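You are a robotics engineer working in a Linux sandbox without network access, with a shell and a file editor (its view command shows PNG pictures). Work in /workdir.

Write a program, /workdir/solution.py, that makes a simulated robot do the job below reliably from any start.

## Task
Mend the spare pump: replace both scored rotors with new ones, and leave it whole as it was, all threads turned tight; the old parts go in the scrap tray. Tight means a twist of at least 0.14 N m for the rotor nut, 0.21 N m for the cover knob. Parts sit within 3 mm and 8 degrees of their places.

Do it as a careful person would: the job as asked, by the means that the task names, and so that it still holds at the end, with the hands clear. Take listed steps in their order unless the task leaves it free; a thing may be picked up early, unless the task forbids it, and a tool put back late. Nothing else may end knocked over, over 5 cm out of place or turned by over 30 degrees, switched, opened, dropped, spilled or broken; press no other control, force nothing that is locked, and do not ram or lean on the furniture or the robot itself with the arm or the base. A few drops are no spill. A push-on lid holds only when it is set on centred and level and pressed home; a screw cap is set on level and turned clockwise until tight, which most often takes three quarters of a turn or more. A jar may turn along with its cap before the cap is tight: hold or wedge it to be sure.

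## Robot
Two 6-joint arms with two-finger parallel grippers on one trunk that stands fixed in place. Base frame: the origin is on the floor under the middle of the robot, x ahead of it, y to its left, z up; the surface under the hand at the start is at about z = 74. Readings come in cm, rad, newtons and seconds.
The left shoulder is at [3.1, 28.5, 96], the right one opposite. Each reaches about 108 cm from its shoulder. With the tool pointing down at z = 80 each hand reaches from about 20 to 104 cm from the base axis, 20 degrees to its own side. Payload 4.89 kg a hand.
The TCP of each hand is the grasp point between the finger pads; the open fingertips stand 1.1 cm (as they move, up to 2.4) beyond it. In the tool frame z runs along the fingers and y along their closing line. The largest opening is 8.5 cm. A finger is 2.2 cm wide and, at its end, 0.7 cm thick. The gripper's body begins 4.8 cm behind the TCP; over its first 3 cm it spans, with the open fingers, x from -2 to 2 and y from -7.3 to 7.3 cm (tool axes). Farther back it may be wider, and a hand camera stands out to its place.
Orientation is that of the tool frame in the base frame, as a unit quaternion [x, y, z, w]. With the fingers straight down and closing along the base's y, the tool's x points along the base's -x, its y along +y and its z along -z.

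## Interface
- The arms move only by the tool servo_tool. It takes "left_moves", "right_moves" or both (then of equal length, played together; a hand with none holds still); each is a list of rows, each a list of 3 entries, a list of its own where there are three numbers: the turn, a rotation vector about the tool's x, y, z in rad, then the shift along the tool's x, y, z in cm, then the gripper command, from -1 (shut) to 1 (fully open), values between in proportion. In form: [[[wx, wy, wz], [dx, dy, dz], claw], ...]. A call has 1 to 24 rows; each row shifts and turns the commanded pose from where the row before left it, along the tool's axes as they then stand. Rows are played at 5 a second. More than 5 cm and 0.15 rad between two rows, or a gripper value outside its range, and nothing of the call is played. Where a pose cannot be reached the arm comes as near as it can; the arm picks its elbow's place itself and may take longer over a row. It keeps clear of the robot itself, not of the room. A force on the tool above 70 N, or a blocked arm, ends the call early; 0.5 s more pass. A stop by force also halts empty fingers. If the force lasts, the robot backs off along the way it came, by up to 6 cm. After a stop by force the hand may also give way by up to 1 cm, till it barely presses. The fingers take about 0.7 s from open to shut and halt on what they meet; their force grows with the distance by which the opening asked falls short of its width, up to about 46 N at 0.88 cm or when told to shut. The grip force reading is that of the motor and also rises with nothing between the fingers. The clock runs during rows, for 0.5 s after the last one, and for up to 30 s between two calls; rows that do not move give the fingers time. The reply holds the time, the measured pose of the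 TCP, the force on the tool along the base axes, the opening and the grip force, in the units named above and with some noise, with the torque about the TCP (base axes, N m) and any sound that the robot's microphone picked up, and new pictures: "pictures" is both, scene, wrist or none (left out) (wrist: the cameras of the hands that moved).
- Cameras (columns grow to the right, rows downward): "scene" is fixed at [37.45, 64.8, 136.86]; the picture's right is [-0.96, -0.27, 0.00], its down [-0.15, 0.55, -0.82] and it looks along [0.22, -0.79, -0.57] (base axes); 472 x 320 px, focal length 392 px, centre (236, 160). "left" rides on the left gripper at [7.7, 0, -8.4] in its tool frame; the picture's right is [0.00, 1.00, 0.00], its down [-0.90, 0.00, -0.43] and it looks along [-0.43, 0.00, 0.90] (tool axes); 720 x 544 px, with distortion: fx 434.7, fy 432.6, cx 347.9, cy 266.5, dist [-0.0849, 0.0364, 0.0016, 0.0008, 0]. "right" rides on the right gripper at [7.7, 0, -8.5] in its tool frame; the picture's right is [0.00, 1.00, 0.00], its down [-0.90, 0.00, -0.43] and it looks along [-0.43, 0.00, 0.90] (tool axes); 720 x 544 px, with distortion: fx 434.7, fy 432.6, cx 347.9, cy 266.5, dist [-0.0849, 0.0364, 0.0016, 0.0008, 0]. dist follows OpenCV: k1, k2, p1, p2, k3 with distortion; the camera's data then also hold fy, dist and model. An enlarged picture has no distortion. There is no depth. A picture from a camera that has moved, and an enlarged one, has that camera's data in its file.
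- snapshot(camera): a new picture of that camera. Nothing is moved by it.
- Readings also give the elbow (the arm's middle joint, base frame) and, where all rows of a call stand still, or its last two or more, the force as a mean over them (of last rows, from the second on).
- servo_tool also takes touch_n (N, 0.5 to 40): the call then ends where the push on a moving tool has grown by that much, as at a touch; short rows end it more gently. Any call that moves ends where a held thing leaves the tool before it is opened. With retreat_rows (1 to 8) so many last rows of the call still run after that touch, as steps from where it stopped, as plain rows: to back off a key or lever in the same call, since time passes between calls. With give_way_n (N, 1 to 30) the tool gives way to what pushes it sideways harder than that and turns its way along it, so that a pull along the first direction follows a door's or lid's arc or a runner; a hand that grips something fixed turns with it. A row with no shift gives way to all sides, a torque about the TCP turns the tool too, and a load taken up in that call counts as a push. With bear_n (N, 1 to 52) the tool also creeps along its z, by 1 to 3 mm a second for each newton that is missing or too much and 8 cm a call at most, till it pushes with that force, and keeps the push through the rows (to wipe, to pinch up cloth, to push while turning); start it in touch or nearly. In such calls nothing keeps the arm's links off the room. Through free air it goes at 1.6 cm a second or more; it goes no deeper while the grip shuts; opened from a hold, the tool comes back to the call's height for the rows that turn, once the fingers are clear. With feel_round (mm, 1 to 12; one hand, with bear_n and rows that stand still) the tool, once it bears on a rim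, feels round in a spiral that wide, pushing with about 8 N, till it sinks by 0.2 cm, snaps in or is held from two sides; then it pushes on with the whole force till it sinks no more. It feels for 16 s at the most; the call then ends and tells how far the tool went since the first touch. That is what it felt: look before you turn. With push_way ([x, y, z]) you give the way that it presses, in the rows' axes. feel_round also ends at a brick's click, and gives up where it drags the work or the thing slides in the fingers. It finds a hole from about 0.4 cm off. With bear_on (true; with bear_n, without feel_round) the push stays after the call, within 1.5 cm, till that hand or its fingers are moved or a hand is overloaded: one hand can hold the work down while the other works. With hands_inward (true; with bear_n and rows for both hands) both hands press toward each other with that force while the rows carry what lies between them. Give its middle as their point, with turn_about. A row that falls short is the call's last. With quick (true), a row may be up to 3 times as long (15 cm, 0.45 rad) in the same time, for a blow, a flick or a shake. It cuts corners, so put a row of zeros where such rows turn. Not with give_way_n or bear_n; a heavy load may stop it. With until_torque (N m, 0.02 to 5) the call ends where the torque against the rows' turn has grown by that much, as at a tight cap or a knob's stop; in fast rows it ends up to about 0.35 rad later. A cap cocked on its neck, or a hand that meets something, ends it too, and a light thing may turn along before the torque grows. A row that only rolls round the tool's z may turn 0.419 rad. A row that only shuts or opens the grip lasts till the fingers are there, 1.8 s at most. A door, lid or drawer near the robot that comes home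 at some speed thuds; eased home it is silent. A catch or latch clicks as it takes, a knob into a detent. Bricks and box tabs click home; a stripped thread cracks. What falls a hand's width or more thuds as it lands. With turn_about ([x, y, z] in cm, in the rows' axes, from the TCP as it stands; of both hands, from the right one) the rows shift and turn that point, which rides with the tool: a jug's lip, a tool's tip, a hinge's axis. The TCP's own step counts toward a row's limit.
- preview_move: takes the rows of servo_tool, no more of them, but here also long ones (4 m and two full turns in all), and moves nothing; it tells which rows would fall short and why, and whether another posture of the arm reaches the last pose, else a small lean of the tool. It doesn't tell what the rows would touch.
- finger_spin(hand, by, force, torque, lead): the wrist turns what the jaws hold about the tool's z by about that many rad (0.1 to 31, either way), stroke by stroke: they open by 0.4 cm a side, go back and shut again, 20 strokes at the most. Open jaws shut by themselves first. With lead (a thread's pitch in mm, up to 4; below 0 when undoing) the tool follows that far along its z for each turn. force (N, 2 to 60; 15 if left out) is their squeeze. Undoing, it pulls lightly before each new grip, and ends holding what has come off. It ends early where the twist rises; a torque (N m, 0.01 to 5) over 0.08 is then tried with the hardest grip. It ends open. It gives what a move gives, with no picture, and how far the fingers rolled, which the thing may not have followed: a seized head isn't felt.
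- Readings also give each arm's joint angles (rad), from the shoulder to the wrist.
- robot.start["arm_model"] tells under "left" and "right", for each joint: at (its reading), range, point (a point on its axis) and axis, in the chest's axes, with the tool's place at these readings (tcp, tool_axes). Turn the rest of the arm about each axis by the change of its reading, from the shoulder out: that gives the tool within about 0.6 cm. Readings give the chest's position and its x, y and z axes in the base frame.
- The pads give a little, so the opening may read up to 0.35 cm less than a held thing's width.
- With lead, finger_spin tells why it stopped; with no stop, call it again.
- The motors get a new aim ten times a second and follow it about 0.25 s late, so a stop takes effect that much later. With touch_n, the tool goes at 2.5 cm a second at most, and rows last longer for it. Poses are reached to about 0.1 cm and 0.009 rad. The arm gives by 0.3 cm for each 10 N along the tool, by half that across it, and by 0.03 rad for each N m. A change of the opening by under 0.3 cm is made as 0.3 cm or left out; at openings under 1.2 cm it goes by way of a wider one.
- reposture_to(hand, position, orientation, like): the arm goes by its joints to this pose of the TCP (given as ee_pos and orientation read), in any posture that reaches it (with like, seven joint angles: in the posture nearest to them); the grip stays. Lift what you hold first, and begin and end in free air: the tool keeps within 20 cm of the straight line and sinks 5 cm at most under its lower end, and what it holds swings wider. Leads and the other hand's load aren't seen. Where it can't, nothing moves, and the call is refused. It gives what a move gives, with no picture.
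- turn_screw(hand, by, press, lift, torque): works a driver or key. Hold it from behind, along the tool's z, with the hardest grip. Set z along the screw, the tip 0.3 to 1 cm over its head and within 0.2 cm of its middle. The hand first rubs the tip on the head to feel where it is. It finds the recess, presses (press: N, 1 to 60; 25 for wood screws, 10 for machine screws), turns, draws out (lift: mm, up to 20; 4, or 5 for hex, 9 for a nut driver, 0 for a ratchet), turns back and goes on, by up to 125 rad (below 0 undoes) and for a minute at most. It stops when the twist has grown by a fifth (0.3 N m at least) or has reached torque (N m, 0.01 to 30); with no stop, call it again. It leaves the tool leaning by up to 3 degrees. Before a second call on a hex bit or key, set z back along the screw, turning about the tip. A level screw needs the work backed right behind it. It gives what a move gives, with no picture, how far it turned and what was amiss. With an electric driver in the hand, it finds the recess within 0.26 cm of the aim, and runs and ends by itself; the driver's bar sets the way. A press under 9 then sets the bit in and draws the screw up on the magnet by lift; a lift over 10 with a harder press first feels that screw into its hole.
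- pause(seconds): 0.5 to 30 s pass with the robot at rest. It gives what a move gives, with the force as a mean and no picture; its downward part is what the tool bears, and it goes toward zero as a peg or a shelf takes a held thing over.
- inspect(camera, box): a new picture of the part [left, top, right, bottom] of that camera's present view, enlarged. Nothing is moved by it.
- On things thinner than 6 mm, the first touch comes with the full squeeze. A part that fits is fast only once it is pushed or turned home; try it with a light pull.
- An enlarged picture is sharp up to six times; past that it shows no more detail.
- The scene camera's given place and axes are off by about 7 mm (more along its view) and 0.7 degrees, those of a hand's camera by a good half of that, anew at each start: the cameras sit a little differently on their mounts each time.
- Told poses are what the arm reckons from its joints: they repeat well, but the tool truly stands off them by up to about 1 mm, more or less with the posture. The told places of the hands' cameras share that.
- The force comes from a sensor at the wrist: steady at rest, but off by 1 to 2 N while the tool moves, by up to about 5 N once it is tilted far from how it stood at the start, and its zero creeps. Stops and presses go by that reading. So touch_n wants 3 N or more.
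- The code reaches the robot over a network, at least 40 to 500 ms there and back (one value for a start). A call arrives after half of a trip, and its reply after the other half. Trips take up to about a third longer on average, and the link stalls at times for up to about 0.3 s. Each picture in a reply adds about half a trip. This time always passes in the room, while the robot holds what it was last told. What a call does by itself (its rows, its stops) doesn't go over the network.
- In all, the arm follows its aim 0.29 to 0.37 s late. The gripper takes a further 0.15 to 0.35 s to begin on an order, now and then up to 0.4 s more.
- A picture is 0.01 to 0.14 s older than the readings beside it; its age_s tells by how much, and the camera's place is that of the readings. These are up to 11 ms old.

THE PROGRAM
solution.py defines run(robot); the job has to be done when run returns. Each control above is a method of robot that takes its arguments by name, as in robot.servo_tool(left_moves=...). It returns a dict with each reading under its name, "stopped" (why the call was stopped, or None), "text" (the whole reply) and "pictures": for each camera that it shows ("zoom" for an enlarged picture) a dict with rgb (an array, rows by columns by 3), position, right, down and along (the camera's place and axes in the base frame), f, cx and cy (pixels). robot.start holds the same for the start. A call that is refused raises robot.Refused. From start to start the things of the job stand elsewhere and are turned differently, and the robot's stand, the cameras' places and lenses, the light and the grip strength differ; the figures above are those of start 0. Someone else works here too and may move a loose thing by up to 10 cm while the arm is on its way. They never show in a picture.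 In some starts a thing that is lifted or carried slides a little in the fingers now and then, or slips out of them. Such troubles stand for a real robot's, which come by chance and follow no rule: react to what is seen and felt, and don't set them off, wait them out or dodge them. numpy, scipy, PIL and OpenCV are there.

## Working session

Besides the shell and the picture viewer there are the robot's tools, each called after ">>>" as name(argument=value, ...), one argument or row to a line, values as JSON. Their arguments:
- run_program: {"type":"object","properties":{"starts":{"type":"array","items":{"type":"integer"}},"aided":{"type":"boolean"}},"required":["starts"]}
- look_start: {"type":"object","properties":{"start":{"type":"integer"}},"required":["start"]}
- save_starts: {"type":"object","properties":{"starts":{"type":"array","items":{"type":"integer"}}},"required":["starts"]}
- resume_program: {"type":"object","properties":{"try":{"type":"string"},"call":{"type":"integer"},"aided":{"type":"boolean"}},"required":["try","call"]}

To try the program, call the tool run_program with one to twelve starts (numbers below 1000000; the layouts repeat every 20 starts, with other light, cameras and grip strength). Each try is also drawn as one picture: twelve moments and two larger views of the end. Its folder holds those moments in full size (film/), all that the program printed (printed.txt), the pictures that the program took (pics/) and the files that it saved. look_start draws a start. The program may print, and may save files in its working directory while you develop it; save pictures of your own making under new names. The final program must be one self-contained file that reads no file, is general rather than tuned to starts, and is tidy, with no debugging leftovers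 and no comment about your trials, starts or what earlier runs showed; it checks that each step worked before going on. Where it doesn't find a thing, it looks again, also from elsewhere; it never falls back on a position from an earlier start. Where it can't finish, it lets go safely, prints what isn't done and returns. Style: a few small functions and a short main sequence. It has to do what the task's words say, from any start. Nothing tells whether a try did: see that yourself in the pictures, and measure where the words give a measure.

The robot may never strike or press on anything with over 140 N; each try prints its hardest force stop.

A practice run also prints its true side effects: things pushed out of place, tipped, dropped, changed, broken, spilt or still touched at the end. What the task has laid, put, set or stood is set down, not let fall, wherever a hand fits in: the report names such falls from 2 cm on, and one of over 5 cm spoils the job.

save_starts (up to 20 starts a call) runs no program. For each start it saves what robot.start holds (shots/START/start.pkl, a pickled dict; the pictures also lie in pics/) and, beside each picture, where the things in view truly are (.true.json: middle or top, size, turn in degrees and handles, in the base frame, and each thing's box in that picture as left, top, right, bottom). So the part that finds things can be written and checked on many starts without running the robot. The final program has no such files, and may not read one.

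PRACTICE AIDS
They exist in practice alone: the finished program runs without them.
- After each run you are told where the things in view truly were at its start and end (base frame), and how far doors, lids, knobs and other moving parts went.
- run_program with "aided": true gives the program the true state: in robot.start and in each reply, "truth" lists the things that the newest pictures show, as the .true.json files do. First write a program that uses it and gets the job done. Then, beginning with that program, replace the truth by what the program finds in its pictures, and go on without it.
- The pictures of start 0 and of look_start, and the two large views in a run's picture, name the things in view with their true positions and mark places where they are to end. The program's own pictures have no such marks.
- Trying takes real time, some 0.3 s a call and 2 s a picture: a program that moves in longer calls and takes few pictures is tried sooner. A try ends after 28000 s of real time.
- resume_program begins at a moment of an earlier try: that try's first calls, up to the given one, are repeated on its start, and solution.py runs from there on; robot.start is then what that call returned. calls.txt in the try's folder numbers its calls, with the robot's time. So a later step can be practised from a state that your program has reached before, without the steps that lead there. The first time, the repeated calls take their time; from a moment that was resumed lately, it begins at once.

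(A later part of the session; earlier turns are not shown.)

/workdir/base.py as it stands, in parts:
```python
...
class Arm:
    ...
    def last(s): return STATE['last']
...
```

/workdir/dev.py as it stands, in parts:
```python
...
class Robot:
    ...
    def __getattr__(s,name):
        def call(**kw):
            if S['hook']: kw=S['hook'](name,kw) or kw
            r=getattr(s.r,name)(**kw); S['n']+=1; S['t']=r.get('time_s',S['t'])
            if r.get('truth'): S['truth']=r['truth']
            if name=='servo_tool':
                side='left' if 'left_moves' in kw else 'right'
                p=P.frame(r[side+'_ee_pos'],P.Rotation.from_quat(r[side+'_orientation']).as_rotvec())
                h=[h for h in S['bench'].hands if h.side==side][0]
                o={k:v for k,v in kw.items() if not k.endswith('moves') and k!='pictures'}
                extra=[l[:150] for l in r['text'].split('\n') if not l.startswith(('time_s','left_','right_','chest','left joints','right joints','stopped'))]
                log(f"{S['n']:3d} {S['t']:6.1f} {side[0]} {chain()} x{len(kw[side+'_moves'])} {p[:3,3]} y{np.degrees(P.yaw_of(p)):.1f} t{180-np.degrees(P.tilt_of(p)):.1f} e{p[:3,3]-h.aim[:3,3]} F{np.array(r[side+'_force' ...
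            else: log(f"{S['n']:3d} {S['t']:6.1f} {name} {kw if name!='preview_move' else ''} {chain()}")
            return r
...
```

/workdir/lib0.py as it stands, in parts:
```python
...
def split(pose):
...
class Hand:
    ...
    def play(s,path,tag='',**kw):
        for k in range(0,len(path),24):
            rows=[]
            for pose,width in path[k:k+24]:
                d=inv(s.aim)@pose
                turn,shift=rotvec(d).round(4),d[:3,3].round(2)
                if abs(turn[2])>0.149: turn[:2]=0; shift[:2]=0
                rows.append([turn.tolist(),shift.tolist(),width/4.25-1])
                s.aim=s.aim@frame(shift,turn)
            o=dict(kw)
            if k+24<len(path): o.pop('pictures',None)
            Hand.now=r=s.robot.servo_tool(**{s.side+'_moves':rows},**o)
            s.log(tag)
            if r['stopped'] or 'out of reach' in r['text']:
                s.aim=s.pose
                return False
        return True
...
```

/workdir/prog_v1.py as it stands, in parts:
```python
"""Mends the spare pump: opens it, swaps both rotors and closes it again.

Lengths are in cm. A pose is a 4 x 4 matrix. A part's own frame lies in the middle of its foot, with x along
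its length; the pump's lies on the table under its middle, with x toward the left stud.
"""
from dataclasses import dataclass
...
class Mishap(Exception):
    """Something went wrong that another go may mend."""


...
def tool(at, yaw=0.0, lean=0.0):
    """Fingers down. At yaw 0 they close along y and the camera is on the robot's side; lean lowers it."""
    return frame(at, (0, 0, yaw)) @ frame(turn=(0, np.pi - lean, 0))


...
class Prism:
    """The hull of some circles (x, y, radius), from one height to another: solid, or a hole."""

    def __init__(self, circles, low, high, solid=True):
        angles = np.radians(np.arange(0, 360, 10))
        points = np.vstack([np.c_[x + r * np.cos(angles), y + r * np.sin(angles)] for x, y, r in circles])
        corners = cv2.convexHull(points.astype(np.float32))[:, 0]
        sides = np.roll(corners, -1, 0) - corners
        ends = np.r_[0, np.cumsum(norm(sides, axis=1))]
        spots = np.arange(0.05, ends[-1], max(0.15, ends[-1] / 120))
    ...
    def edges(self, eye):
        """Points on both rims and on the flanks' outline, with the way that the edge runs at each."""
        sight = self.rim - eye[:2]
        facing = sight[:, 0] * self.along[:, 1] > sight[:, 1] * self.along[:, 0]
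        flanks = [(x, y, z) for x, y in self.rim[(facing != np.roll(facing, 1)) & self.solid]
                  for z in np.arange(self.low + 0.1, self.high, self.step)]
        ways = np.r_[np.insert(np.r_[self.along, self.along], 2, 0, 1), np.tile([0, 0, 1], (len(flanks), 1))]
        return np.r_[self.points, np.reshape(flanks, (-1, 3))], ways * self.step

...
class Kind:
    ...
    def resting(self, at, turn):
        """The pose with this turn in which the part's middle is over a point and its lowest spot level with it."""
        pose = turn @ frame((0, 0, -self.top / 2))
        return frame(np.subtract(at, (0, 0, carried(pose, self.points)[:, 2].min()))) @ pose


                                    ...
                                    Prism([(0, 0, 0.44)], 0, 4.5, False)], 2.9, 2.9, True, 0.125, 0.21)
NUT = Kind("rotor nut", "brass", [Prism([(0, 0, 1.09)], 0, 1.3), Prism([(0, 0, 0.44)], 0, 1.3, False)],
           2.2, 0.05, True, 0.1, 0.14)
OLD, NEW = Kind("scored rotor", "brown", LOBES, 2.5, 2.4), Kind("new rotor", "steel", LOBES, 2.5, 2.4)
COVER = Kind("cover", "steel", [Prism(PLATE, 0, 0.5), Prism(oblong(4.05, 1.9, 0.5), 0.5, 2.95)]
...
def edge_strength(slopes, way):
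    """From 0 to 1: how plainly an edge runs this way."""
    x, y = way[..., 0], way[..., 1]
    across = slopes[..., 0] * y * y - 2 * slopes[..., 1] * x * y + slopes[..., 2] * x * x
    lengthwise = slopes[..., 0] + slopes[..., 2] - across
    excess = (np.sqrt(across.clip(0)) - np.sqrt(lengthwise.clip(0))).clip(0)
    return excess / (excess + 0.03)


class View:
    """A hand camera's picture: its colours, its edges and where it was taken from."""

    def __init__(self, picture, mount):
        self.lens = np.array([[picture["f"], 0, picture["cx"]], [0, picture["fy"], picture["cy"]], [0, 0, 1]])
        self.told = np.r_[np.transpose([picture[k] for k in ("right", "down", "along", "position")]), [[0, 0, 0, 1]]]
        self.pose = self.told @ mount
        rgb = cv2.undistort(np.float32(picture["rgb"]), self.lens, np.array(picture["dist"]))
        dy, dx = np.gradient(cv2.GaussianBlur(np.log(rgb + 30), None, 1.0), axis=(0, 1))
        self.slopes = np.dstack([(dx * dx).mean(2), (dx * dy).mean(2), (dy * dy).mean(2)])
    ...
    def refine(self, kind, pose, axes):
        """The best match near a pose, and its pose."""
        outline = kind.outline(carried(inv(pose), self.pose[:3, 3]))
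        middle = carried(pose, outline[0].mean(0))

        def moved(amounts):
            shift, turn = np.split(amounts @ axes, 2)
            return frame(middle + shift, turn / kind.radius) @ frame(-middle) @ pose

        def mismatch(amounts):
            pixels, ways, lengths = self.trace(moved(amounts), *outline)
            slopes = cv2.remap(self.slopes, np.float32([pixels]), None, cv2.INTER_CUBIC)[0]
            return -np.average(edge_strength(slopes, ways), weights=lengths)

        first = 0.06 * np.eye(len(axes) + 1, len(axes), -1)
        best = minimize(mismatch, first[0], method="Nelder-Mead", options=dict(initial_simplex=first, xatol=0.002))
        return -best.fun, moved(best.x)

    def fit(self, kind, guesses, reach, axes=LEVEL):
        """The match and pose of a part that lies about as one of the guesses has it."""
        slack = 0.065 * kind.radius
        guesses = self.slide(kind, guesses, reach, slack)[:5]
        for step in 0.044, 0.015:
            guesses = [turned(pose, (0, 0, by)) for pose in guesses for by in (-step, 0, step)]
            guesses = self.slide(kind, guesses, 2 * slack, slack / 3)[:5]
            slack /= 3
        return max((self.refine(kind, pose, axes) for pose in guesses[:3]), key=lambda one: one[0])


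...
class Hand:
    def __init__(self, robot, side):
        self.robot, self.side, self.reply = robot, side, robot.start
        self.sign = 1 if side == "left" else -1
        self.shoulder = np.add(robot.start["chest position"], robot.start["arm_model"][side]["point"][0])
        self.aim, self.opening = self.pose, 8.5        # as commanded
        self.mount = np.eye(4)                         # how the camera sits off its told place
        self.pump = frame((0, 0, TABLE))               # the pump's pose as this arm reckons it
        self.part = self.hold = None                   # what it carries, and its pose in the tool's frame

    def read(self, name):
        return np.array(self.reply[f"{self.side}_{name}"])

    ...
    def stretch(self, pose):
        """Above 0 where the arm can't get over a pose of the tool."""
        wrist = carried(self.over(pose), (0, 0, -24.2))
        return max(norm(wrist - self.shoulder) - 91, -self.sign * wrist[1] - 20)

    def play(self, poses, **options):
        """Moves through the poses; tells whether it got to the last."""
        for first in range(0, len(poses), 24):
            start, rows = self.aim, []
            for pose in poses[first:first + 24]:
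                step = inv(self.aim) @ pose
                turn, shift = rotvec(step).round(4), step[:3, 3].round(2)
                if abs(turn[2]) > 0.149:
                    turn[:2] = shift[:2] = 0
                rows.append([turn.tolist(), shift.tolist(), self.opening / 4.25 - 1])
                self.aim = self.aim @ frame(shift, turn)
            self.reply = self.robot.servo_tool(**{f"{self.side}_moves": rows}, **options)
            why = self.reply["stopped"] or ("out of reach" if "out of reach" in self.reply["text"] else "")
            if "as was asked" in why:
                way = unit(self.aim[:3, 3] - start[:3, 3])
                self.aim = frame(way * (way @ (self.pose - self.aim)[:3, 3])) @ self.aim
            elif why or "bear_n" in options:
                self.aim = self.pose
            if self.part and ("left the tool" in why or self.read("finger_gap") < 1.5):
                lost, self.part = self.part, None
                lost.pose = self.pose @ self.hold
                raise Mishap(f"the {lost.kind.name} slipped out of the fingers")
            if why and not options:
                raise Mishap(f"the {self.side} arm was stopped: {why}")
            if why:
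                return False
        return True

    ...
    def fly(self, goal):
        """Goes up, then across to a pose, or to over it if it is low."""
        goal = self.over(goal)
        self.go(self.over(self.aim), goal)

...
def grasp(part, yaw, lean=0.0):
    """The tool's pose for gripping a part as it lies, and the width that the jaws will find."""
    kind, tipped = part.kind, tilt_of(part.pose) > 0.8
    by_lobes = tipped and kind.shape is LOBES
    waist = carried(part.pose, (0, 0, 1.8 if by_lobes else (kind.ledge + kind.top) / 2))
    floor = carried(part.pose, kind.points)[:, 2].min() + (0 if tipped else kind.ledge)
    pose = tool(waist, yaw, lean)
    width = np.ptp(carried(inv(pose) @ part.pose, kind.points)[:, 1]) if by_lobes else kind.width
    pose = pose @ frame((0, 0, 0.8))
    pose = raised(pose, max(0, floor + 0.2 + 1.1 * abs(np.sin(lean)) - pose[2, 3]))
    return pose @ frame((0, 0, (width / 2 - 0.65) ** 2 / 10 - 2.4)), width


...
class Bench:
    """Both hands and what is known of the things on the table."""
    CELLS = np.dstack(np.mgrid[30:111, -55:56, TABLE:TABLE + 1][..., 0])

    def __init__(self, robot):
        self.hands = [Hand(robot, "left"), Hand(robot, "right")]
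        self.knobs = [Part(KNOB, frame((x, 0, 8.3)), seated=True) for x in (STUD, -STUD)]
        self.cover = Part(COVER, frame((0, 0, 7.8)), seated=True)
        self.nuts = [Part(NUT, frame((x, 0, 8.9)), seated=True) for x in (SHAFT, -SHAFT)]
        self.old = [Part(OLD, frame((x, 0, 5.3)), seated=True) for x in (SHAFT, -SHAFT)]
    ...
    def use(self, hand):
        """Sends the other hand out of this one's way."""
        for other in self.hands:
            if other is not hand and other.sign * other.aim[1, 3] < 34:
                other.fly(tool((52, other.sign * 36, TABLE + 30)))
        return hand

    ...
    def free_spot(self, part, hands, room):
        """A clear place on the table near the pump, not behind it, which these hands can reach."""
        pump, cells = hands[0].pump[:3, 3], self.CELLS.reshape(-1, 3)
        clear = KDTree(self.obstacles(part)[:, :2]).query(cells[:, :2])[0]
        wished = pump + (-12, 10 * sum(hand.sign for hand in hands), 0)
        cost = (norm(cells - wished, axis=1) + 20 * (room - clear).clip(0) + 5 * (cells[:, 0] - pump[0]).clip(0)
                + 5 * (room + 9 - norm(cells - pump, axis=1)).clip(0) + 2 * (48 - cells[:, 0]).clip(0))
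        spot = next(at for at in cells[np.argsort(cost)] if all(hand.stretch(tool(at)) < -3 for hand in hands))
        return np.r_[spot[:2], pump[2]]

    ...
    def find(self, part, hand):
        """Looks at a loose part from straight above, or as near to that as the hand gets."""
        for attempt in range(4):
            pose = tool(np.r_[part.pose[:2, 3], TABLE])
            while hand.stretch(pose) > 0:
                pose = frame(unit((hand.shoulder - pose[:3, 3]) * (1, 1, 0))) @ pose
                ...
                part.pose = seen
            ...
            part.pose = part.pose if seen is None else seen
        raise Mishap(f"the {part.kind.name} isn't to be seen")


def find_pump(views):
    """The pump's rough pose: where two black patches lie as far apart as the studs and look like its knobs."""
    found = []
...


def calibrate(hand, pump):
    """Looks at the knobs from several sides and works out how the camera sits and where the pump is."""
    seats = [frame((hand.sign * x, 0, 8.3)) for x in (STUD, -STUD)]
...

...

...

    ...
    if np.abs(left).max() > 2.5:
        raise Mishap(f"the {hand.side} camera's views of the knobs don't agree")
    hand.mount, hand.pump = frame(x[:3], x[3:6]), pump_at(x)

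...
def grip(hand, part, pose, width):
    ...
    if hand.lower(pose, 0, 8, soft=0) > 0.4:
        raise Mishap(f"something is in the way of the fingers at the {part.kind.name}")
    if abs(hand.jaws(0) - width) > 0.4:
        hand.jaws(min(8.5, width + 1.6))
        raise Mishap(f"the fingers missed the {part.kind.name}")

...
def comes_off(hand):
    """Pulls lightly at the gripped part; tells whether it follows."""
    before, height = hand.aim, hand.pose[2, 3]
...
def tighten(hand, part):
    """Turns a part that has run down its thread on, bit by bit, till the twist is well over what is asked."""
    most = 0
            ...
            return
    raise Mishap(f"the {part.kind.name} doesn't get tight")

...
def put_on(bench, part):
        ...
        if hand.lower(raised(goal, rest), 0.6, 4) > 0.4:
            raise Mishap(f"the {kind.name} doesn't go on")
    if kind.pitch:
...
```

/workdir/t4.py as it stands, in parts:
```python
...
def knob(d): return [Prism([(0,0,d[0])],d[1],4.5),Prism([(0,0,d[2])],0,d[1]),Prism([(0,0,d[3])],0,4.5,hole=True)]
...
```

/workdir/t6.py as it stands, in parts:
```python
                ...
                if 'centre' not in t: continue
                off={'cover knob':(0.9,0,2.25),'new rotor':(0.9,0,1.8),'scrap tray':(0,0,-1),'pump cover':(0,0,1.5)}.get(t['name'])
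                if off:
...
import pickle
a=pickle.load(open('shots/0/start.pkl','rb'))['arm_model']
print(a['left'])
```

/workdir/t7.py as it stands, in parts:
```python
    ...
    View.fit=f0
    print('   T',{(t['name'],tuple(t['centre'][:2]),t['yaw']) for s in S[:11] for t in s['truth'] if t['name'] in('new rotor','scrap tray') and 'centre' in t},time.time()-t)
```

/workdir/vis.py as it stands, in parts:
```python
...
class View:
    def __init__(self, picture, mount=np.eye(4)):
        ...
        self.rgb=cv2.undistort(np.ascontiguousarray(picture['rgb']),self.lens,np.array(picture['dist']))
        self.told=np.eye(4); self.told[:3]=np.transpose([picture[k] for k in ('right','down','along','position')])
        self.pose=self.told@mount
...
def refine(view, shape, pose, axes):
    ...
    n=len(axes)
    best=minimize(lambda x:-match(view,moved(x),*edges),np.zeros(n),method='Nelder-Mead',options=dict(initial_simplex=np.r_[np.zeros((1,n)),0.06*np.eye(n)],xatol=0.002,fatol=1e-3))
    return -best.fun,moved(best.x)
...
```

```bash
cd /workdir && cat > prog.py <<'EOF'
"""Mends the spare pump: opens it, swaps both rotors and closes it again.

Lengths are in cm. A pose is a 4 x 4 matrix. A part's own frame lies in the middle of its foot, with y the line
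along which the jaws best close on it; the pump's lies on the table under its middle, with x toward the left stud.
"""
from dataclasses import dataclass
from itertools import combinations, groupby, product

import cv2
import numpy as np
from numpy.linalg import inv, norm
from scipy.optimize import least_squares, minimize
from scipy.spatial.transform import Rotation

TABLE = 74.0                 # the table's height, until a hand has measured it
CRUISE = 19.5                # height of the TCP over the table at which an empty hand clears everything
STUD, SHAFT = 6.8, 2.25      # distances from the pump's middle
STROKE = 5.8                 # the turn that a wrist makes in one go
PLAY = 1.5                   # how much wider than a part the jaws open
LEANS = -0.96, 0.62          # how far a hand can lean close to the table
LIKELY, SURE = 0.42, 0.55    # matches of a part's outline with pictures
LEVEL, FREE = np.eye(6)[[0, 1, 5]], np.eye(6)
AROUND = np.arange(24) * np.pi / 12


class Mishap(Exception):
    """Something went wrong that another go may mend."""


# ---------------------------------------------------------------- poses and shapes

def frame(at=(0, 0, 0), turn=(0, 0, 0)):
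    pose = np.eye(4)
    pose[:3, :3], pose[:3, 3] = Rotation.from_rotvec(turn).as_matrix(), at
    return pose


def tool(at, yaw=0.0, lean=0.0):
    """Fingers down. At yaw 0 they close along y and the camera is on the robot's side; lean lowers it."""
    return frame(at, (0, 0, yaw)) @ frame(turn=(0, np.pi - lean, 0))


def carried(pose, points):
    return np.asarray(points) @ pose[:3, :3].T + pose[:3, 3]


def turned(pose, turn, about=(0, 0, 0)):
    pivot = carried(pose, about)
    return frame(pivot, turn) @ frame(-pivot) @ pose


def raised(pose, by):
    return frame((0, 0, by)) @ pose


def rotvec(pose):
    return Rotation.from_matrix(pose[:3, :3]).as_rotvec()


def yaw_of(pose):
    return np.arctan2(-pose[0, 1], pose[1, 1])


def tilt_of(pose):
    return np.arccos(np.clip(pose[2, 2], -1, 1))


def apart(a, b):
    return norm(a[:2, 3] - b[:2, 3])


def wrap(angle, period=2 * np.pi):
    return (angle + period / 2) % period - period / 2


def unit(vectors):
    return vectors / (norm(vectors, axis=-1, keepdims=True) + 1e-9)


def straight(start, goal, step):
    shift, turn = goal[:3, 3] - start[:3, 3], rotvec(goal @ inv(start))
    count = int(max(norm(shift) / step, norm(turn) / 0.14)) + 2
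    return [frame(t * shift) @ turned(start, t * turn) for t in np.linspace(0, 1, count)]


def oblong(x, y, corner):
    return [(i * (x - corner), j * (y - corner), corner) for i in (-1, 1) for j in (-1, 1)]


def silhouette(size, pixels):
    return cv2.fillConvexPoly(np.zeros(size, np.uint8), cv2.convexHull(np.int32(np.round(pixels))), 1)


class Prism:
    """The hull of some circles (x, y, radius), from one height to another: solid, or a hole."""

    def __init__(self, circles, low, high, solid=True):
        angles = np.radians(np.arange(0, 360, 10))
        points = np.vstack([np.c_[x + r * np.cos(angles), y + r * np.sin(angles)] for x, y, r in circles])
        corners = cv2.convexHull(points.astype(np.float32))[:, 0]
        sides = np.roll(corners, -1, 0) - corners
        ends = np.r_[0, np.cumsum(norm(sides, axis=1))]
        spots = np.arange(0.05, ends[-1], max(0.15, ends[-1] / 120))
        side = np.searchsorted(ends, spots) - 1
        self.step, self.along = spots[1] - spots[0], unit(sides)[side]
        self.rim = corners[side] + self.along * (spots - ends[side])[:, None]
        outward = unit(sides) @ [[0, -1], [1, 0]]
        self.normals = np.r_[np.insert(outward, 2, 0, 1), [[0, 0, 1], [0, 0, -1]]]
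        self.bounds = np.r_[(outward * corners).sum(1), high, -low] - 0.02
        self.points = np.vstack([np.insert(self.rim, 2, z, 1) for z in (low, high)])
        self.low, self.high, self.solid = low, high, solid

    def edges(self, eye):
        """Points on both rims and on the flanks' outline, with the way that the edge runs at each."""
        sight = self.rim - eye[:2]
        facing = sight[:, 0] * self.along[:, 1] > sight[:, 1] * self.along[:, 0]
        flanks = [(x, y, z) for x, y in self.rim[(facing != np.roll(facing, 1)) & self.solid]
                  for z in np.arange(self.low + 0.1, self.high, self.step)]
        ways = np.r_[np.insert(np.r_[self.along, self.along], 2, 0, 1), np.tile([0, 0, 1], (len(flanks), 1))]
        return np.r_[self.points, np.reshape(flanks, (-1, 3))], ways * self.step

    def hides(self, points, eye):
        rate = (eye - points) @ self.normals.T + 1e-9
        crossing = (self.bounds - points @ self.normals.T) / rate
        return np.where(rate < 0, crossing, 0).max(1) < np.where(rate > 0, crossing, 1).min(1)


@dataclass(eq=False)
class Kind:
    name: str
    colour: str
    shape: list
    tilts: tuple = (0,)      # in which it can lie on a table
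    width: float = 0         # where it is gripped,
    ledge: float = 0         # and the height under which the fingertips must not go
    pitch: float = 0         # of its thread; the parts that have one are round
    tight: float = 0         # N m

    def __post_init__(self):
        self.points = np.vstack([prism.points for prism in self.shape])
        self.top = self.points[:, 2].max()
        self.middle = np.array([0, 0, self.top / 2])
        self.size = norm(self.points - self.middle, axis=1).max()
        self.rests = [frame(turn=(0, 0, yaw)) @ frame(turn=(0, tilt, 0)) for tilt in self.tilts for yaw in
                      np.radians(np.arange(0, 360 if 0 < tilt < np.pi else 1 if self.pitch else 180, 7.5))]

    def outline(self, eye):
        points, ways = map(np.vstack, zip(*(prism.edges(eye) for prism in self.shape)))
        seen = ~np.any([prism.hides(points, eye) for prism in self.shape if prism.solid], 0)
        return points[seen], ways[seen]

    def bottom(self, pose):
        return carried(pose, self.points)[:, 2].min()

    def resting(self, at, turn):
        """The pose with this turn in which the part's middle is over a point and its lowest spot level with it."""
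        pose = turn @ frame(-self.middle)
        return raised(frame(at) @ pose, -self.bottom(pose))


PLATE = [(x, 0, 4.3) for x in (SHAFT, -SHAFT)] + [(x, 0, 1.1) for x in (STUD, -STUD)]
LOBES = [Prism([(0, 1.57, 1.55)], 0, 2.4), Prism([(0, -1.57, 1.55)], 0, 2.4), Prism([(0, 0, 1.25)], 0, 2.4),
         Prism([(0, 0, 1.25)], 2.4, 3.6), Prism(oblong(0.45, 0.6, 0.01), 0, 3.6, False)]
OLD = Kind("scored rotor", "brown", LOBES, (0, np.pi / 2, np.pi), 2.5, 2.4)
NEW = Kind("new rotor", "steel", LOBES, (0, np.pi / 2, np.pi), 2.5, 2.4)
KNOB = Kind("cover knob", "black", [Prism([(0, 0, 1.44)], 3, 4.5), Prism([(0, 0, 0.8)], 0, 3),
                                    Prism([(0, 0, 0.44)], 0, 4.5, False)], (0, 1.36, np.pi), 2.9, 2.9, 0.125, 0.21)
NUT = Kind("rotor nut", "brass", [Prism([(0, 0, 1.09)], 0, 1.3), Prism([(0, 0, 0.44)], 0, 1.3, False)],
           (0, np.pi / 2), 2.2, 0.05, 0.1, 0.14)
COVER = Kind("cover", "steel", [Prism(PLATE, 0, 0.5), Prism(oblong(4.05, 1.9, 0.5), 0.5, 2.95)]
             + [Prism([(x, 0, 0.53)], 0, 0.5, False) for x in (STUD, -STUD)], (0,), 3.8, 0.8)
TRAY = Kind("scrap tray", "red", [Prism(oblong(7.5, 8.5, 1), 0, 3), Prism(oblong(6.9, 7.9, 0.6), 0.4, 3, False)])
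PUMP = Kind("pump", "steel", [Prism(oblong(9, 5.5, 0.1), 0, 0.4), Prism(oblong(7, 4.5, 0.1), 0, 4.3),
                              Prism(PLATE, 4.3, 7.8), Prism(oblong(1.3, 6.7, 0.1), 5.3, 7.8)]
            + [Prism([(x, 0, 3.2)], 5.3, 7.8, False) for x in (SHAFT, -SHAFT)]
            + [Prism([(x, 0, 0.4)], 5.3, 10) for x in (STUD, SHAFT, -SHAFT, -STUD)])


@dataclass(eq=False)
class Part:
    kind: Kind
    seat: np.ndarray = None  # its place, in the pump's frame
    pose: np.ndarray = None  # where it was last seen or put
    seated: bool = False     # known to be in its place


class Relief:
    """The height of whatever stands at each spot of the table."""
    CELL = 0.2
    SPOTS = np.dstack(np.meshgrid(np.arange(30, 111, CELL), np.arange(-55, 55, CELL)))

    def __init__(self, ground, parts=()):
        self.heights, self.widened = np.float32(ground + 0 * self.SPOTS[..., 0]), {}
        for part in parts:
            for prism in (prism for prism in part.kind.shape if prism.solid or prism.low):
                points = carried(part.pose, prism.points)
                inside = silhouette(self.heights.shape, self.cells(points)) > 0
                self.heights[inside] = self.heights[inside].clip(points[:, 2].max()) if prism.solid else points[0, 2]
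        self.points = np.dstack([self.SPOTS, self.heights])

    def cells(self, points):
        return np.int32((points[:, :2] - self.SPOTS[0, 0]) / self.CELL + 0.5).clip(0, np.r_[self.heights.T.shape] - 1)

    def depth(self, points, margin):
        """How far the deepest of some points lies under the top of what is within a margin round it."""
        if margin not in self.widened:
            disc = cv2.getStructuringElement(cv2.MORPH_ELLIPSE, (2 * round(margin / self.CELL) + 1,) * 2)
            self.widened[margin] = cv2.dilate(self.heights, disc)
        return (self.widened[margin].T[*self.cells(points).T] - points[:, 2]).max()


# ---------------------------------------------------------------- seeing

def edge_strength(slopes, way):
    """From 0 to 1: how plainly an edge runs this way."""
    x, y = way[..., 0], way[..., 1]
    across = slopes[..., 0] * y * y - 2 * slopes[..., 1] * x * y + slopes[..., 2] * x * x
    lengthwise = slopes[..., 0] + slopes[..., 2] - across
    excess = (np.sqrt(across.clip(0)) - np.sqrt(lengthwise.clip(0))).clip(0)
    return excess / (excess + 0.03)


class View:
    """A hand camera's picture: its colours, its edges and where it was taken from."""

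    def __init__(self, picture, mount):
        self.lens = np.array([[picture["f"], 0, picture["cx"]], [0, picture["fy"], picture["cy"]], [0, 0, 1]])
        self.told = np.r_[np.transpose([picture[k] for k in ("right", "down", "along", "position")]), [[0, 0, 0, 1]]]
        self.pose, self.grained = self.told @ mount, {}
        rgb = cv2.undistort(np.float32(picture["rgb"]), self.lens, np.array(picture["dist"]))
        dy, dx = np.gradient(cv2.GaussianBlur(np.log(rgb + 30), None, 1.0), axis=(0, 1))
        self.slopes = np.dstack([(dx * dx).mean(2), (dx * dy).mean(2), (dy * dy).mean(2)])
        r, g, b = np.log(cv2.GaussianBlur(rgb, None, 1.5) + 10).transpose(2, 0, 1)
        rosy, yellow, light = (tone - np.median(tone[b - r > 0.3]) for tone in (r - g, g - b, (r + g + b) / 3))
        grey = (rosy + yellow > 0.3) & (rosy + yellow < 0.8)
        self.colours = dict(table=rosy + yellow < 0.3, black=grey & (light < -0.1), steel=grey & (light > -0.1),
                            red=rosy > 0.8, brass=(rosy < 0.8) & (yellow > 0.85),
                            brown=(rosy < 0.8) & (yellow < 0.85) & (rosy + yellow > 0.8))

    def project(self, points):
        rays = carried(inv(self.pose), points) @ self.lens.T
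        return rays[..., :2] / rays[..., 2:].clip(0.1)

    def shows(self, colour, points):
        return cv2.remap(np.uint8(self.colours[colour]), np.float32(self.project(points)), None, cv2.INTER_NEAREST) > 0

    def shares(self, kind, pose):
        """How much of a part's colour there is within its outline, and how much round it."""
        mask = np.uint8(self.colours[kind.colour])
        inside = np.max([silhouette(mask.shape, self.project(carried(pose, one.points))) for one in kind.shape], 0)
        return cv2.mean(mask, inside)[0], cv2.mean(mask, cv2.dilate(inside, np.ones((21, 21))) - inside)[0]

    def edge_maps(self, grain):
        """Coarse maps of the edges, one for each of twelve ways."""
        if grain not in self.grained:
            maps = (edge_strength(self.slopes, np.float32([np.cos(a), np.sin(a)])) for a in AROUND[:12])
            maps = (cv2.dilate(one, np.ones((grain, grain)))[::grain, ::grain] for one in maps)
            self.grained[grain] = np.array([cv2.GaussianBlur(one, None, 1.2) for one in maps])
        return self.grained[grain]

    def outline(self, kind, pose):
        return kind.outline(carried(inv(pose), self.pose[:3, 3]))

    def trace(self, pose, outline):
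        """The pixels of an outline, the way that it runs at each, and their shares of its length."""
        pixels = self.project(carried(pose, outline[0]))
        ways = self.project(carried(pose, outline[0] + outline[1])) - pixels
        return pixels, unit(ways), norm(ways, axis=1) / (norm(ways, axis=1).sum() + 1e-9)

    def match(self, pose, outline):
        pixels, ways, shares = self.trace(pose, outline)
        return edge_strength(cv2.remap(self.slopes, np.float32([pixels]), None, cv2.INTER_CUBIC)[0], ways) @ shares

    def votes(self, kind, guesses, shifts, slack):
        """For each guess, a rough match after each of the shifts."""
        middle = carried(guesses[0], kind.middle)
        grain = max(1, int(slack / 1.5 * self.lens[0, 0] / norm(middle - self.pose[:3, 3])))
        steps = np.int32(np.round((self.project(middle + shifts) - self.project(middle)) / grain)).clip(-60, 60)
        n = np.abs(steps).max()
        maps = np.pad(self.edge_maps(grain), ((0, 0), (2 * n, 2 * n), (2 * n, 2 * n)))
        for pose in guesses:
            pixels, ways, shares = self.trace(pose, self.outline(kind, pose))
            bins = np.int32(np.round(np.arctan2(ways[:, 1], ways[:, 0]) * 12 / np.pi)) % 12
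            corners = np.int32(np.round(pixels / grain + n)).clip(0, np.r_[maps.shape[:0:-1]] - 2 * n - 1)
            windows = np.lib.stride_tricks.sliding_window_view(maps, (2 * n + 1,) * 2, (1, 2))
            yield np.tensordot(np.float32(shares), windows[bins, corners[:, 1], corners[:, 0]], 1).T[*(steps + n).T]


def slide(views, kind, guesses, reach, slack, axes):
    """Shifts each guess, by up to reach, to where its outline fits the pictures best; the best come first."""
    span = np.linspace(-reach, reach, 2 * int(1.5 * reach / slack) + 1)
    shifts = np.stack(np.meshgrid(span, span, span[::2] if axes is FREE else 0), -1).reshape(-1, 3)
    tallies = map(sum, zip(*(view.votes(kind, guesses, shifts, slack) for view in views)))
    found = [(votes.max(), frame(shifts[votes.argmax()]) @ pose) for votes, pose in zip(tallies, guesses)]
    return [pose for _, pose in sorted(found, key=lambda one: -one[0])]


def refine(views, kind, pose, axes):
    """The best match near a pose, and its pose."""
    outlines = [view.outline(kind, pose) for view in views]

    def moved(amounts):
        shift, turn = np.split(amounts @ axes, 2)
        return frame(shift) @ turned(pose, turn / kind.size, kind.middle)

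    def mismatch(amounts):
        pose = moved(amounts)
        return 0.01 * amounts @ amounts - np.mean([view.match(pose, one) for view, one in zip(views, outlines)])

    first = 0.06 * np.eye(len(axes) + 1, len(axes), -1)
    best = minimize(mismatch, first[0], method="Nelder-Mead", options=dict(initial_simplex=first, xatol=0.002))
    return -best.fun, moved(best.x)


def fit(views, kind, guesses, reach, axes=LEVEL):
    """The match and pose of a part that lies about as one of the guesses has it."""
    nudges = np.unique(np.array(list(product((-1, 0, 1), repeat=3))) * axes.sum(0)[3:], axis=0)
    for turn in (0.13, 0.065, 0.025) if axes is FREE else (0.06, 0.02):
        guesses = slide(views, kind, guesses, reach, turn * kind.size, axes)[:len(axes) ** 2 // 2]
        guesses = [turned(pose, 0.7 * turn * nudge, kind.middle) for pose in guesses for nudge in nudges]
        reach = 2 * turn * kind.size
    guesses = slide(views, kind, guesses, reach, 0.01 * kind.size, axes)[:3]
    return max((refine(views, kind, pose, axes) for pose in guesses), key=lambda one: one[0])


def patches(views, kind, relief):
    """Spots of the relief over which all pictures show a part's colour; the ones that stand out come first."""
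    mask = np.float32(np.all([view.shows(kind.colour, relief.points + kind.middle) for view in views], 0))
    size = int(kind.size / relief.CELL)
    inner, outer = (cv2.blur(cv2.blur(mask, (k * size,) * 2), (size // 2,) * 2) for k in (1, 3))
    score = np.where(inner > 0.25, 1 + inner - outer, 0)
    for _ in range(6):
        if score.any():
            spot = relief.points[np.unravel_index(score.argmax(), score.shape)]
            score[norm(relief.SPOTS - spot[:2], axis=2) < 1 + 0.6 * kind.size] = 0
            yield spot


def sightings(views, kind, spots):
    """The matches and poses of what looks like a part at these spots; it takes several views to see it askew."""
    turns, axes = kind.rests, LEVEL
    if len(views) > 1:
        tumbles = Rotation.random(300 if kind.pitch else 1500, 1).as_rotvec()
        turns, axes = turns + [frame(turn=turn) for turn in tumbles], FREE
    for spot in spots:
        match, pose = fit(views, kind, [kind.resting(spot, turn) for turn in turns], 1 + 0.4 * kind.size, axes)
        inside, around = np.mean([view.shares(kind, pose) for view in views], 0)
        if match > LIKELY and inside - around * (axes is LEVEL) > 0.35:
            yield match, pose


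# ---------------------------------------------------------------- moving

def fingertips(opening):
    """How far the fingers stand out beyond the TCP."""
    return 2.4 - (opening / 2 - 0.65) ** 2 / 10


def hand_points(opening):
    """Points on the outside of the fingers, the gripper, the camera and the wrist, in the tool's frame."""
    half, tip = opening / 2, fingertips(opening)
    quarter = (1.1, half + 0.7, tip), (0, half + 0.7, tip), (1.1, half, tip), (1.1, half + 1.3, -0.5), \
        (1.5, half / 2 + 3.7, -3), (2, half / 4 + 6, -5), (2, 3, -4.8), (4, 3, -10), (4.5, 2, -17), (5, 2, -24)
    points = [(i * x, j * y, z) for x, y, z in quarter for i in (-1, 1) for j in (-1, 1)]
    return np.array(points + [(x, y, z) for x, z in ((5.5, -6.5), (9.5, -7.5)) for y in (-2.2, 0, 2.2)])


class Hand:
    SCATTER = np.diag([0.05] * 3 + [0.003] * 3) ** 2   # of the measured pose round the commanded one

    def __init__(self, robot, side):
        self.robot, self.side, self.reply = robot, side, robot.start
        self.sign = 1 if side == "left" else -1
        self.shoulder = np.add(robot.start["chest position"], robot.start["arm_model"][side]["point"][0])
        self.aim, self.opening = self.pose, 8.5        # as commanded,
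        self.doubt = self.SCATTER                      # and how well that pose is known
        self.mount = np.eye(4)                         # how the camera sits off its told place
        self.pump = frame((0, 0, TABLE))               # the pump's pose as this arm reckons it
        self.part = self.hold = None                   # what it carries, and its pose in the tool's frame

    def read(self, name):
        return np.array(self.reply[f"{self.side}_{name}"])

    @property
    def pose(self):
        return frame(self.read("ee_pos"), Rotation.from_quat(self.read("orientation")).as_rotvec())

    @property
    def table(self):
        return self.pump[2, 3]

    def heading(self, pose):
        """The yaw at which the wrist is in the middle of its range, with the tool at this place."""
        x, y, _ = pose[:3, 3] - self.shoulder
        return np.arctan2(y, x) + self.sign * np.arctan2(13.5, np.hypot(x, y))

    def wrist(self, pose):
        return wrap(yaw_of(pose) - self.heading(pose))

    def over(self, pose):
        return raised(pose, max(0, self.table + CRUISE - pose[2, 3]))

    def stretch(self, pose):
        """Above 0 where the arm can't get over a pose of the tool."""
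        wrist = carried(self.over(pose), (0, 0, -24.2))
        return max(norm(wrist - self.shoulder) - 91, -self.sign * wrist[1] - 20)

    def load(self):
        """Points on the hand and on what it holds, in the tool's frame."""
        return np.r_[hand_points(self.read("finger_gap")), carried(self.hold, self.part.kind.points)]

    def row(self, pose):
        step = inv(self.aim) @ pose
        turn, shift = rotvec(step).round(4), step[:3, 3].round(2)
        if abs(turn[2]) > 0.149:
            turn[:2] = shift[:2] = 0
        drift = np.block([[np.eye(3), np.cross(np.eye(3), self.aim[:3, :3] @ shift).T], [np.eye(3, 6, 3)]])
        self.aim, self.doubt = self.aim @ frame(shift, turn), drift @ self.doubt @ drift.T
        return [turn.tolist(), shift.tolist(), float(self.opening / 4.25 - 1)]

    def play(self, poses, **options):
        """Moves through the poses; tells whether it got to the last."""
        for first in range(0, len(poses), 24):
            start, rows = self.aim, [self.row(pose) for pose in poses[first:first + 24]]
            self.reply = self.robot.servo_tool(**{f"{self.side}_moves": rows}, **options)
            why = self.reply["stopped"] or ("out of reach" if "out of reach" in self.reply["text"] else "")
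            if "as was asked" in why:
                way = unit(self.aim[:3, 3] - start[:3, 3])
                self.aim = frame(way * (way @ (self.pose - self.aim)[:3, 3])) @ self.aim
                self.doubt = self.doubt + self.SCATTER
            elif why or "bear_n" in options:
                self.aim, self.doubt = self.pose, 100 * self.SCATTER
            if self.part and ("left the tool" in why or self.read("finger_gap") < 1.5):
                lost, self.part = self.part, None
                lost.pose = self.pose @ self.hold
                raise Mishap(f"the {lost.kind.name} slipped out of the fingers")
            if why and not options:
                raise Mishap(f"the {self.side} arm was stopped: {why}")
            if why:
                return False
        return True

    def line(self, start, goal, step):
        """Poses from one to another; a wide turn is made first, upright and the way round that the wrist can."""
        roll, upright = self.wrist(goal) - self.wrist(start), tool(start[:3, 3], yaw_of(start))
        if abs(roll) < 0.6:
            return straight(start, goal, step)
        rolls = [turned(upright, (0, 0, by)) for by in np.linspace(0, roll, int(abs(roll) / 0.41) + 2)]
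        return straight(start, upright, step) + rolls[1:-1] + straight(rolls[-1], goal, step)

    def go(self, *goals, step=4.5):
        """Moves through free air, and corrects the aim by where the hand ends up (a Kalman step)."""
        lines = [self.line(*ends, step)[1:] for ends in zip((self.aim,) + goals, goals)]
        self.play(sum(lines, []) + [goals[-1]])
        gain = self.doubt @ inv(self.doubt + self.SCATTER)
        shift, turn = np.split(gain @ np.r_[(self.pose - self.aim)[:3, 3], rotvec(self.pose @ inv(self.aim))], 2)
        self.aim, self.doubt = frame(shift) @ turned(self.aim, turn), self.doubt - gain @ self.doubt + self.SCATTER / 99

    def fly(self, goal):
        """Goes up, then across to a pose, or to over it if it is low."""
        self.go(self.over(self.aim), self.over(goal))

    def lower(self, goal, force, before=0.0, beyond=0.0):
        """Comes down to a pose till it touches, gently from before it to beyond it; gives the height left over it."""
        if self.aim[2, 3] > goal[2, 3] + 6:
            self.go(raised(goal, 5))
        near = raised(goal, min(before, self.aim[2, 3] - goal[2, 3]))
        self.play(straight(self.aim, near, 0.5)[1:] + straight(near, raised(goal, -beyond), 0.18)[1:], touch_n=force)
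        return self.pose[2, 3] - goal[2, 3]

    def jaws(self, opening):
        self.opening = min(8.5, opening)
        self.play([self.aim], pictures="none")
        return self.read("finger_gap")

    def let_go(self):
        """Opens and draws back upward."""
        self.part = None
        self.jaws(self.read("finger_gap") + PLAY)
        self.go(raised(self.aim, 3), self.over(raised(self.aim, 3)), step=3)

    def look(self, pose=None):
        if pose is not None:
            self.opening = 8.5
            self.fly(pose)
        return View(self.robot.snapshot(camera=self.side)["pictures"][self.side], self.mount)


# ---------------------------------------------------------------- the bench

class Bench:
    """Both hands and what is known of the things on the table."""

    def __init__(self, robot):
        self.hands = [Hand(robot, "left"), Hand(robot, "right")]
        self.knobs = [Part(KNOB, frame((x, 0, 8.3))) for x in (STUD, -STUD)]
        self.cover = Part(COVER, frame((0, 0, 7.8)))
        self.nuts = [Part(NUT, frame((x, 0, 8.9))) for x in (SHAFT, -SHAFT)]
        self.old = [Part(OLD, frame((x, 0, 5.3))) for x in (SHAFT, -SHAFT)]
        self.new, self.tray = [Part(NEW), Part(NEW)], Part(TRAY)
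        self.parts = [self.tray] + self.new + self.old + self.nuts + [self.cover] + self.knobs
        self.clutter = 0     # the height that is assumed for all else that lies about

    def use(self, hand):
        """Sends the other hand out of this one's way."""
        for other in self.hands:
            if other is not hand and other.sign * other.aim[1, 3] < 34:
                other.fly(tool((52, other.sign * 36, TABLE + 30)))
        return hand

    def nearest(self, *poses):
        return min(self.hands, key=lambda hand: max(hand.stretch(tool(pose[:3, 3])) for pose in poses))

    def reaching(self, part, hand):
        """This hand, unless only the other one gets to the part."""
        return self.use(hand if hand.stretch(tool(part.pose[:3, 3])) < 0 else self.nearest(part.pose))

    def others(self, but):
        return [part for part in self.parts if part is not but and part.pose is not None]

    def relief(self, hand, but=None):
        return Relief(hand.table + self.clutter, [Part(PUMP, pose=hand.pump)] + self.others(but))

    def survey(self, aside):
        return [self.use(hand).look(tool((x, hand.sign * (y + aside), TABLE + z), 0, lean)) for hand in self.hands
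                for x, y, z, lean in ((55, 16, 34, -0.35), (73, 21, 34, -0.35), (74, 4, 31, 0))]

    def recognise(self, hand, views, part):
        """The best match of a part with some pictures, taken together, and its pose."""
        kind, best = part.kind, (0, None)
        spots = list(patches(views, kind, self.relief(hand, part)))
        if len(views) > 1 and part.seat is not None and apart(part.pose, hand.pump @ part.seat) < 4:
            spots.insert(0, (hand.pump @ part.seat)[:3, 3])
        for match, pose in sightings(views, kind, spots):
            if match > best[0] and all(apart(pose, one.pose) > 2 for one in self.others(part) if one.kind is kind):
                best = match, pose
            if best[0] > SURE and len(views) > 1:
                break
        return best

    def search(self, views, part):
        """Takes a part to be where one of these pictures shows it best, if any does."""
        _, pose = max((self.recognise(self.hands[0], [view], part) for view in views), key=lambda one: one[0])
        part.pose = part.pose if pose is None else pose

    def find(self, hand, part):
        """Makes sure how a part lies: by a look from above, else from three sides, else all over the table."""
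        if part.seated:
            part.pose = self.use(hand).pump @ part.seat
            return
        for aside in 0, 5, -4, 9, 0:
            hand, expected = self.reaching(part, hand), part.pose
            over = tool(np.r_[carried(expected, part.kind.middle)[:2], TABLE])
            while hand.stretch(over) > 0:
                over = frame(unit((hand.shoulder - over[:3, 3]) * (1, 1, 0))) @ over
            views = [hand.look(over)]
            match, pose = self.recognise(hand, views, part)
            if match < SURE:
                views += [hand.look(turned(over, (0, 0, by))) for by in (-1.6, 1.6)]
                match, pose = max(self.recognise(hand, views, part), (match, pose), key=lambda one: one[0])
            if pose is None:
                self.search(self.survey(aside), part)
            else:
                part.pose = pose
                if apart(pose, expected) < 4:
                    return
        raise Mishap(f"the {part.kind.name} isn't to be seen")

    def free_spot(self, part, hands, room):
        """A clear place on the table near the pump, not behind it, which these hands can reach."""
        relief, pump = self.relief(hands[0], part), hands[0].pump[:3, 3]
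        clear = cv2.distanceTransform(np.uint8(relief.heights < pump[2] + 0.2), cv2.DIST_L2, 5).ravel() * relief.CELL
        spots, wished = relief.points.reshape(-1, 3), pump + (-12, 7 * sum(hand.sign for hand in hands), 0)
        cost = (norm(spots - wished, axis=1) + 20 * (room - clear).clip(0)
                + 5 * (spots[:, 0] - pump[0]).clip(0) + 2 * (48 - spots[:, 0]).clip(0))
        return next(at for at in spots[np.argsort(cost)] if all(hand.stretch(tool(at)) < -3 for hand in hands))


def find_pump(views):
    """The pump's rough pose: where two black patches lie as far apart as the studs and look like its knobs."""
    found = []
    for view in views:
        knobs = [fit([view], KNOB, [frame(at)], 2.5) for at in patches([view], KNOB, Relief(TABLE + 8.3))]
        for (one, a), (other, b) in combinations(sorted(knobs, key=lambda knob: knob[1][1, 3]), 2):
            if min(one, other) > LIKELY and abs(apart(a, b) - 2 * STUD) < 1:
                x, y, _ = (b - a)[:3, 3]
                found.append((one + other, frame(np.r_[(a + b)[:2, 3] / 2, TABLE], (0, 0, np.arctan2(y, x)))))
    return max(found, key=lambda one: one[0])[1] if found else None


def calibrate(hand, pump):
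    """Looks at the knobs from several sides and works out how the camera sits and where the pump is."""
    seats, top = [frame((hand.sign * x, 0, 8.3)) for x in (STUD, -STUD)], (0, 0, KNOB.top)
    both = hand.look(tool(pump[:3, 3] + (-1, 0, 23)))
    shots = [(both, seat) for seat in seats]
    for yaw, lean, away in (0, 0.5, 8), (-2, 0, 11), (-2, 0, 4), (0, 0, 4), (2, 0, 4), (2, 0, 11):
        hand.go(tool(carried(pump @ seats[0], top), yaw, lean) @ frame((0, 0, -away)))
        shots.append((hand.look(), seats[0]))

    def pump_at(x):
        return frame(x[6:9], (0, 0, x[9]))

    def misses(x):
        for view, _ in shots:
            view.pose = view.told @ frame(x[:3], x[3:6])
        expected = [view.project(carried(pump_at(x) @ seat, top)) for view, seat in shots]
        return np.r_[np.ravel(expected) - np.ravel(seen), x[:3], 50 * x[3:6]]

    x = np.r_[np.zeros(6), pump[:3, 3], yaw_of(pump)]
    for reach in 2.5, 0.5, 0.2:
        seen = [view.project(carried(fit([view], KNOB, [pump_at(x) @ seat], reach)[1], top)) for view, seat in shots]
        x = least_squares(misses, x, loss="soft_l1").x
        worst = np.abs(misses(x)[:-6]).max()
    if worst > 2.5:
        raise Mishap(f"the {hand.side} camera's views of the knobs don't agree")
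    hand.mount, hand.pump = frame(x[:3], x[3:6]), pump_at(x)


# ---------------------------------------------------------------- taking and putting

def grasp(part, yaw=0.0, lean=0.0):
    """The tool's pose for gripping a part as it lies, and the width that the jaws will find."""
    kind, tipped = part.kind, tilt_of(part.pose) > 0.8
    by_lobes = tipped and kind.shape is LOBES
    pose = tool(carried(part.pose, (0, 0, 1.5 if by_lobes else (kind.ledge + kind.top) / 2)), yaw, lean)
    width = np.ptp(carried(inv(pose) @ part.pose, kind.points)[:, 1]) if by_lobes else kind.width
    floor = kind.bottom(part.pose) if tipped else carried(part.pose, (0, 0, kind.ledge))[2]
    pose = pose @ frame((0, 0, 0.8))
    pose = raised(pose, max(0, floor + 0.2 + 1.1 * abs(np.sin(lean)) - pose[2, 3]))
    return pose @ frame((0, 0, -fingertips(width))), width


def righting(kind, hold):
    """The lean that brings a held part nearest to upright, and the tilt that is left; scrap may lie anyhow."""
    lean = 0 if kind is OLD else np.arctan2(-hold[0, 2], -hold[2, 2])
    return np.clip(lean, *LEANS), abs(lean - np.clip(lean, *LEANS))


def awkwardness(hand, relief, pose, points):
    """How ill a pose suits the arm, and how close it brings these points of the tool to other things."""
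    depths = np.clip([relief.depth(carried(pose, points), margin) for margin in (0.2, 0.8, 1.8)], 0, 1)
    wrist = abs(hand.wrist(pose))
    return depths @ (40, 5, 1.5) + 20 * max(0, hand.stretch(pose)) + 0.3 * wrist + 50 * max(0, wrist - 2.5)


def best_grasp(bench, hand, part):
    """The grasp that closes squarely on a part, has room, and lets it be stood upright."""
    kind, relief = part.kind, bench.relief(hand, part)
    any_side = kind.pitch or (kind.shape is LOBES and tilt_of(part.pose) < 0.8)
    square = np.arctan2(part.pose[1, 2], part.pose[0, 2]) if any_side else yaw_of(part.pose)

    def cost(choice):
        pose, width = choice
        hold = inv(pose) @ part.pose
        skew = hold[1, 2] ** 2 + (0 if any_side else hold[1, 0] ** 2)
        return (awkwardness(hand, relief, pose, hand_points(width + PLAY)) + 100 * skew
                + 20 * righting(kind, hold)[1] + 3 * (np.pi - tilt_of(pose)))

    return min((grasp(part, square + by, lean) for by in AROUND for lean in (*LEANS, -0.6, -0.3, 0, 0.3)), key=cost)


def grip(hand, part, pose, width):
    """Brings the open jaws round a part, centres them on it by a close look unless it is seated, and shuts them."""
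    hand.opening = min(8.5, width + PLAY)
    hand.fly(pose)
    if hand.lower(pose, 8) > 0.4:
        raise Mishap(f"something is in the way of the fingers at the {part.kind.name}")
    if not part.seated:
        match, seen = fit([hand.look()], part.kind, [part.pose], 1)
        if match < 0.3:
            raise Mishap(f"the {part.kind.name} isn't between the fingers")
        hand.go(seen @ inv(part.pose) @ pose)
        part.pose = seen
    if abs(hand.jaws(0) - width) > 0.4:
        raise Mishap(f"the fingers missed the {part.kind.name}")


def pick(bench, hand, part):
    """Takes hold of a part where it was last seen, and unscrews it if it is on its thread."""
    kind = part.kind
    if kind.pitch and apart(part.pose, hand.pump @ part.seat) < 0.5 and tilt_of(part.pose) < 0.2:
        unscrew(hand, part)
    else:
        grip(hand, part, *best_grasp(bench, hand, part))
    hold = inv(hand.pose) @ part.pose
    hand.part, hand.hold, part.seated = part, frame((0, -carried(hold, kind.middle)[1], 0)) @ hold, False


def carry(bench, hand, goal):
    """Takes the held part to over a pose of the tool, no higher than it must, and turns it away from the pump."""
    relief, points = bench.relief(hand, hand.part), hand.load()
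    inward = apart(goal, hand.pump) < apart(hand.aim, hand.pump)
    route = hand.line(hand.aim, goal, 2.5) if inward else hand.line(goal, hand.aim, 2.5)[::-1]
    needs = [pose[2, 3] + relief.depth(carried(pose, points), 1.8) + 1.2 for pose in route]
    needs = np.ceil(np.maximum(needs[1:], needs[:-1]))
    levels = np.minimum(np.maximum.accumulate(needs), np.maximum.accumulate(needs[::-1])[::-1])
    for level, leg in groupby(zip(levels, route[1:]), key=lambda one: one[0]):
        hand.go(raised(hand.aim, level - hand.aim[2, 3]), step=1.2)
        hand.play([raised(pose, level - pose[2, 3]) for _, pose in leg])
    hand.go(hand.aim)


def set_down(bench, hand, spots):
    """Sets the held part down, as upright as can be, on whichever of these spots leaves the hand most room."""
    part, relief, points = hand.part, bench.relief(hand, hand.part), hand.load()
    pose = tool((0, 0, 0), 0, righting(part.kind, hand.hold)[0])
    pose = frame(-np.r_[carried(pose @ hand.hold, part.kind.middle)[:2], carried(pose, points)[:, 2].min()]) @ pose
    goal = min((frame(spot, (0, 0, yaw_of(hand.aim) + by)) @ pose for spot in spots for by in AROUND),
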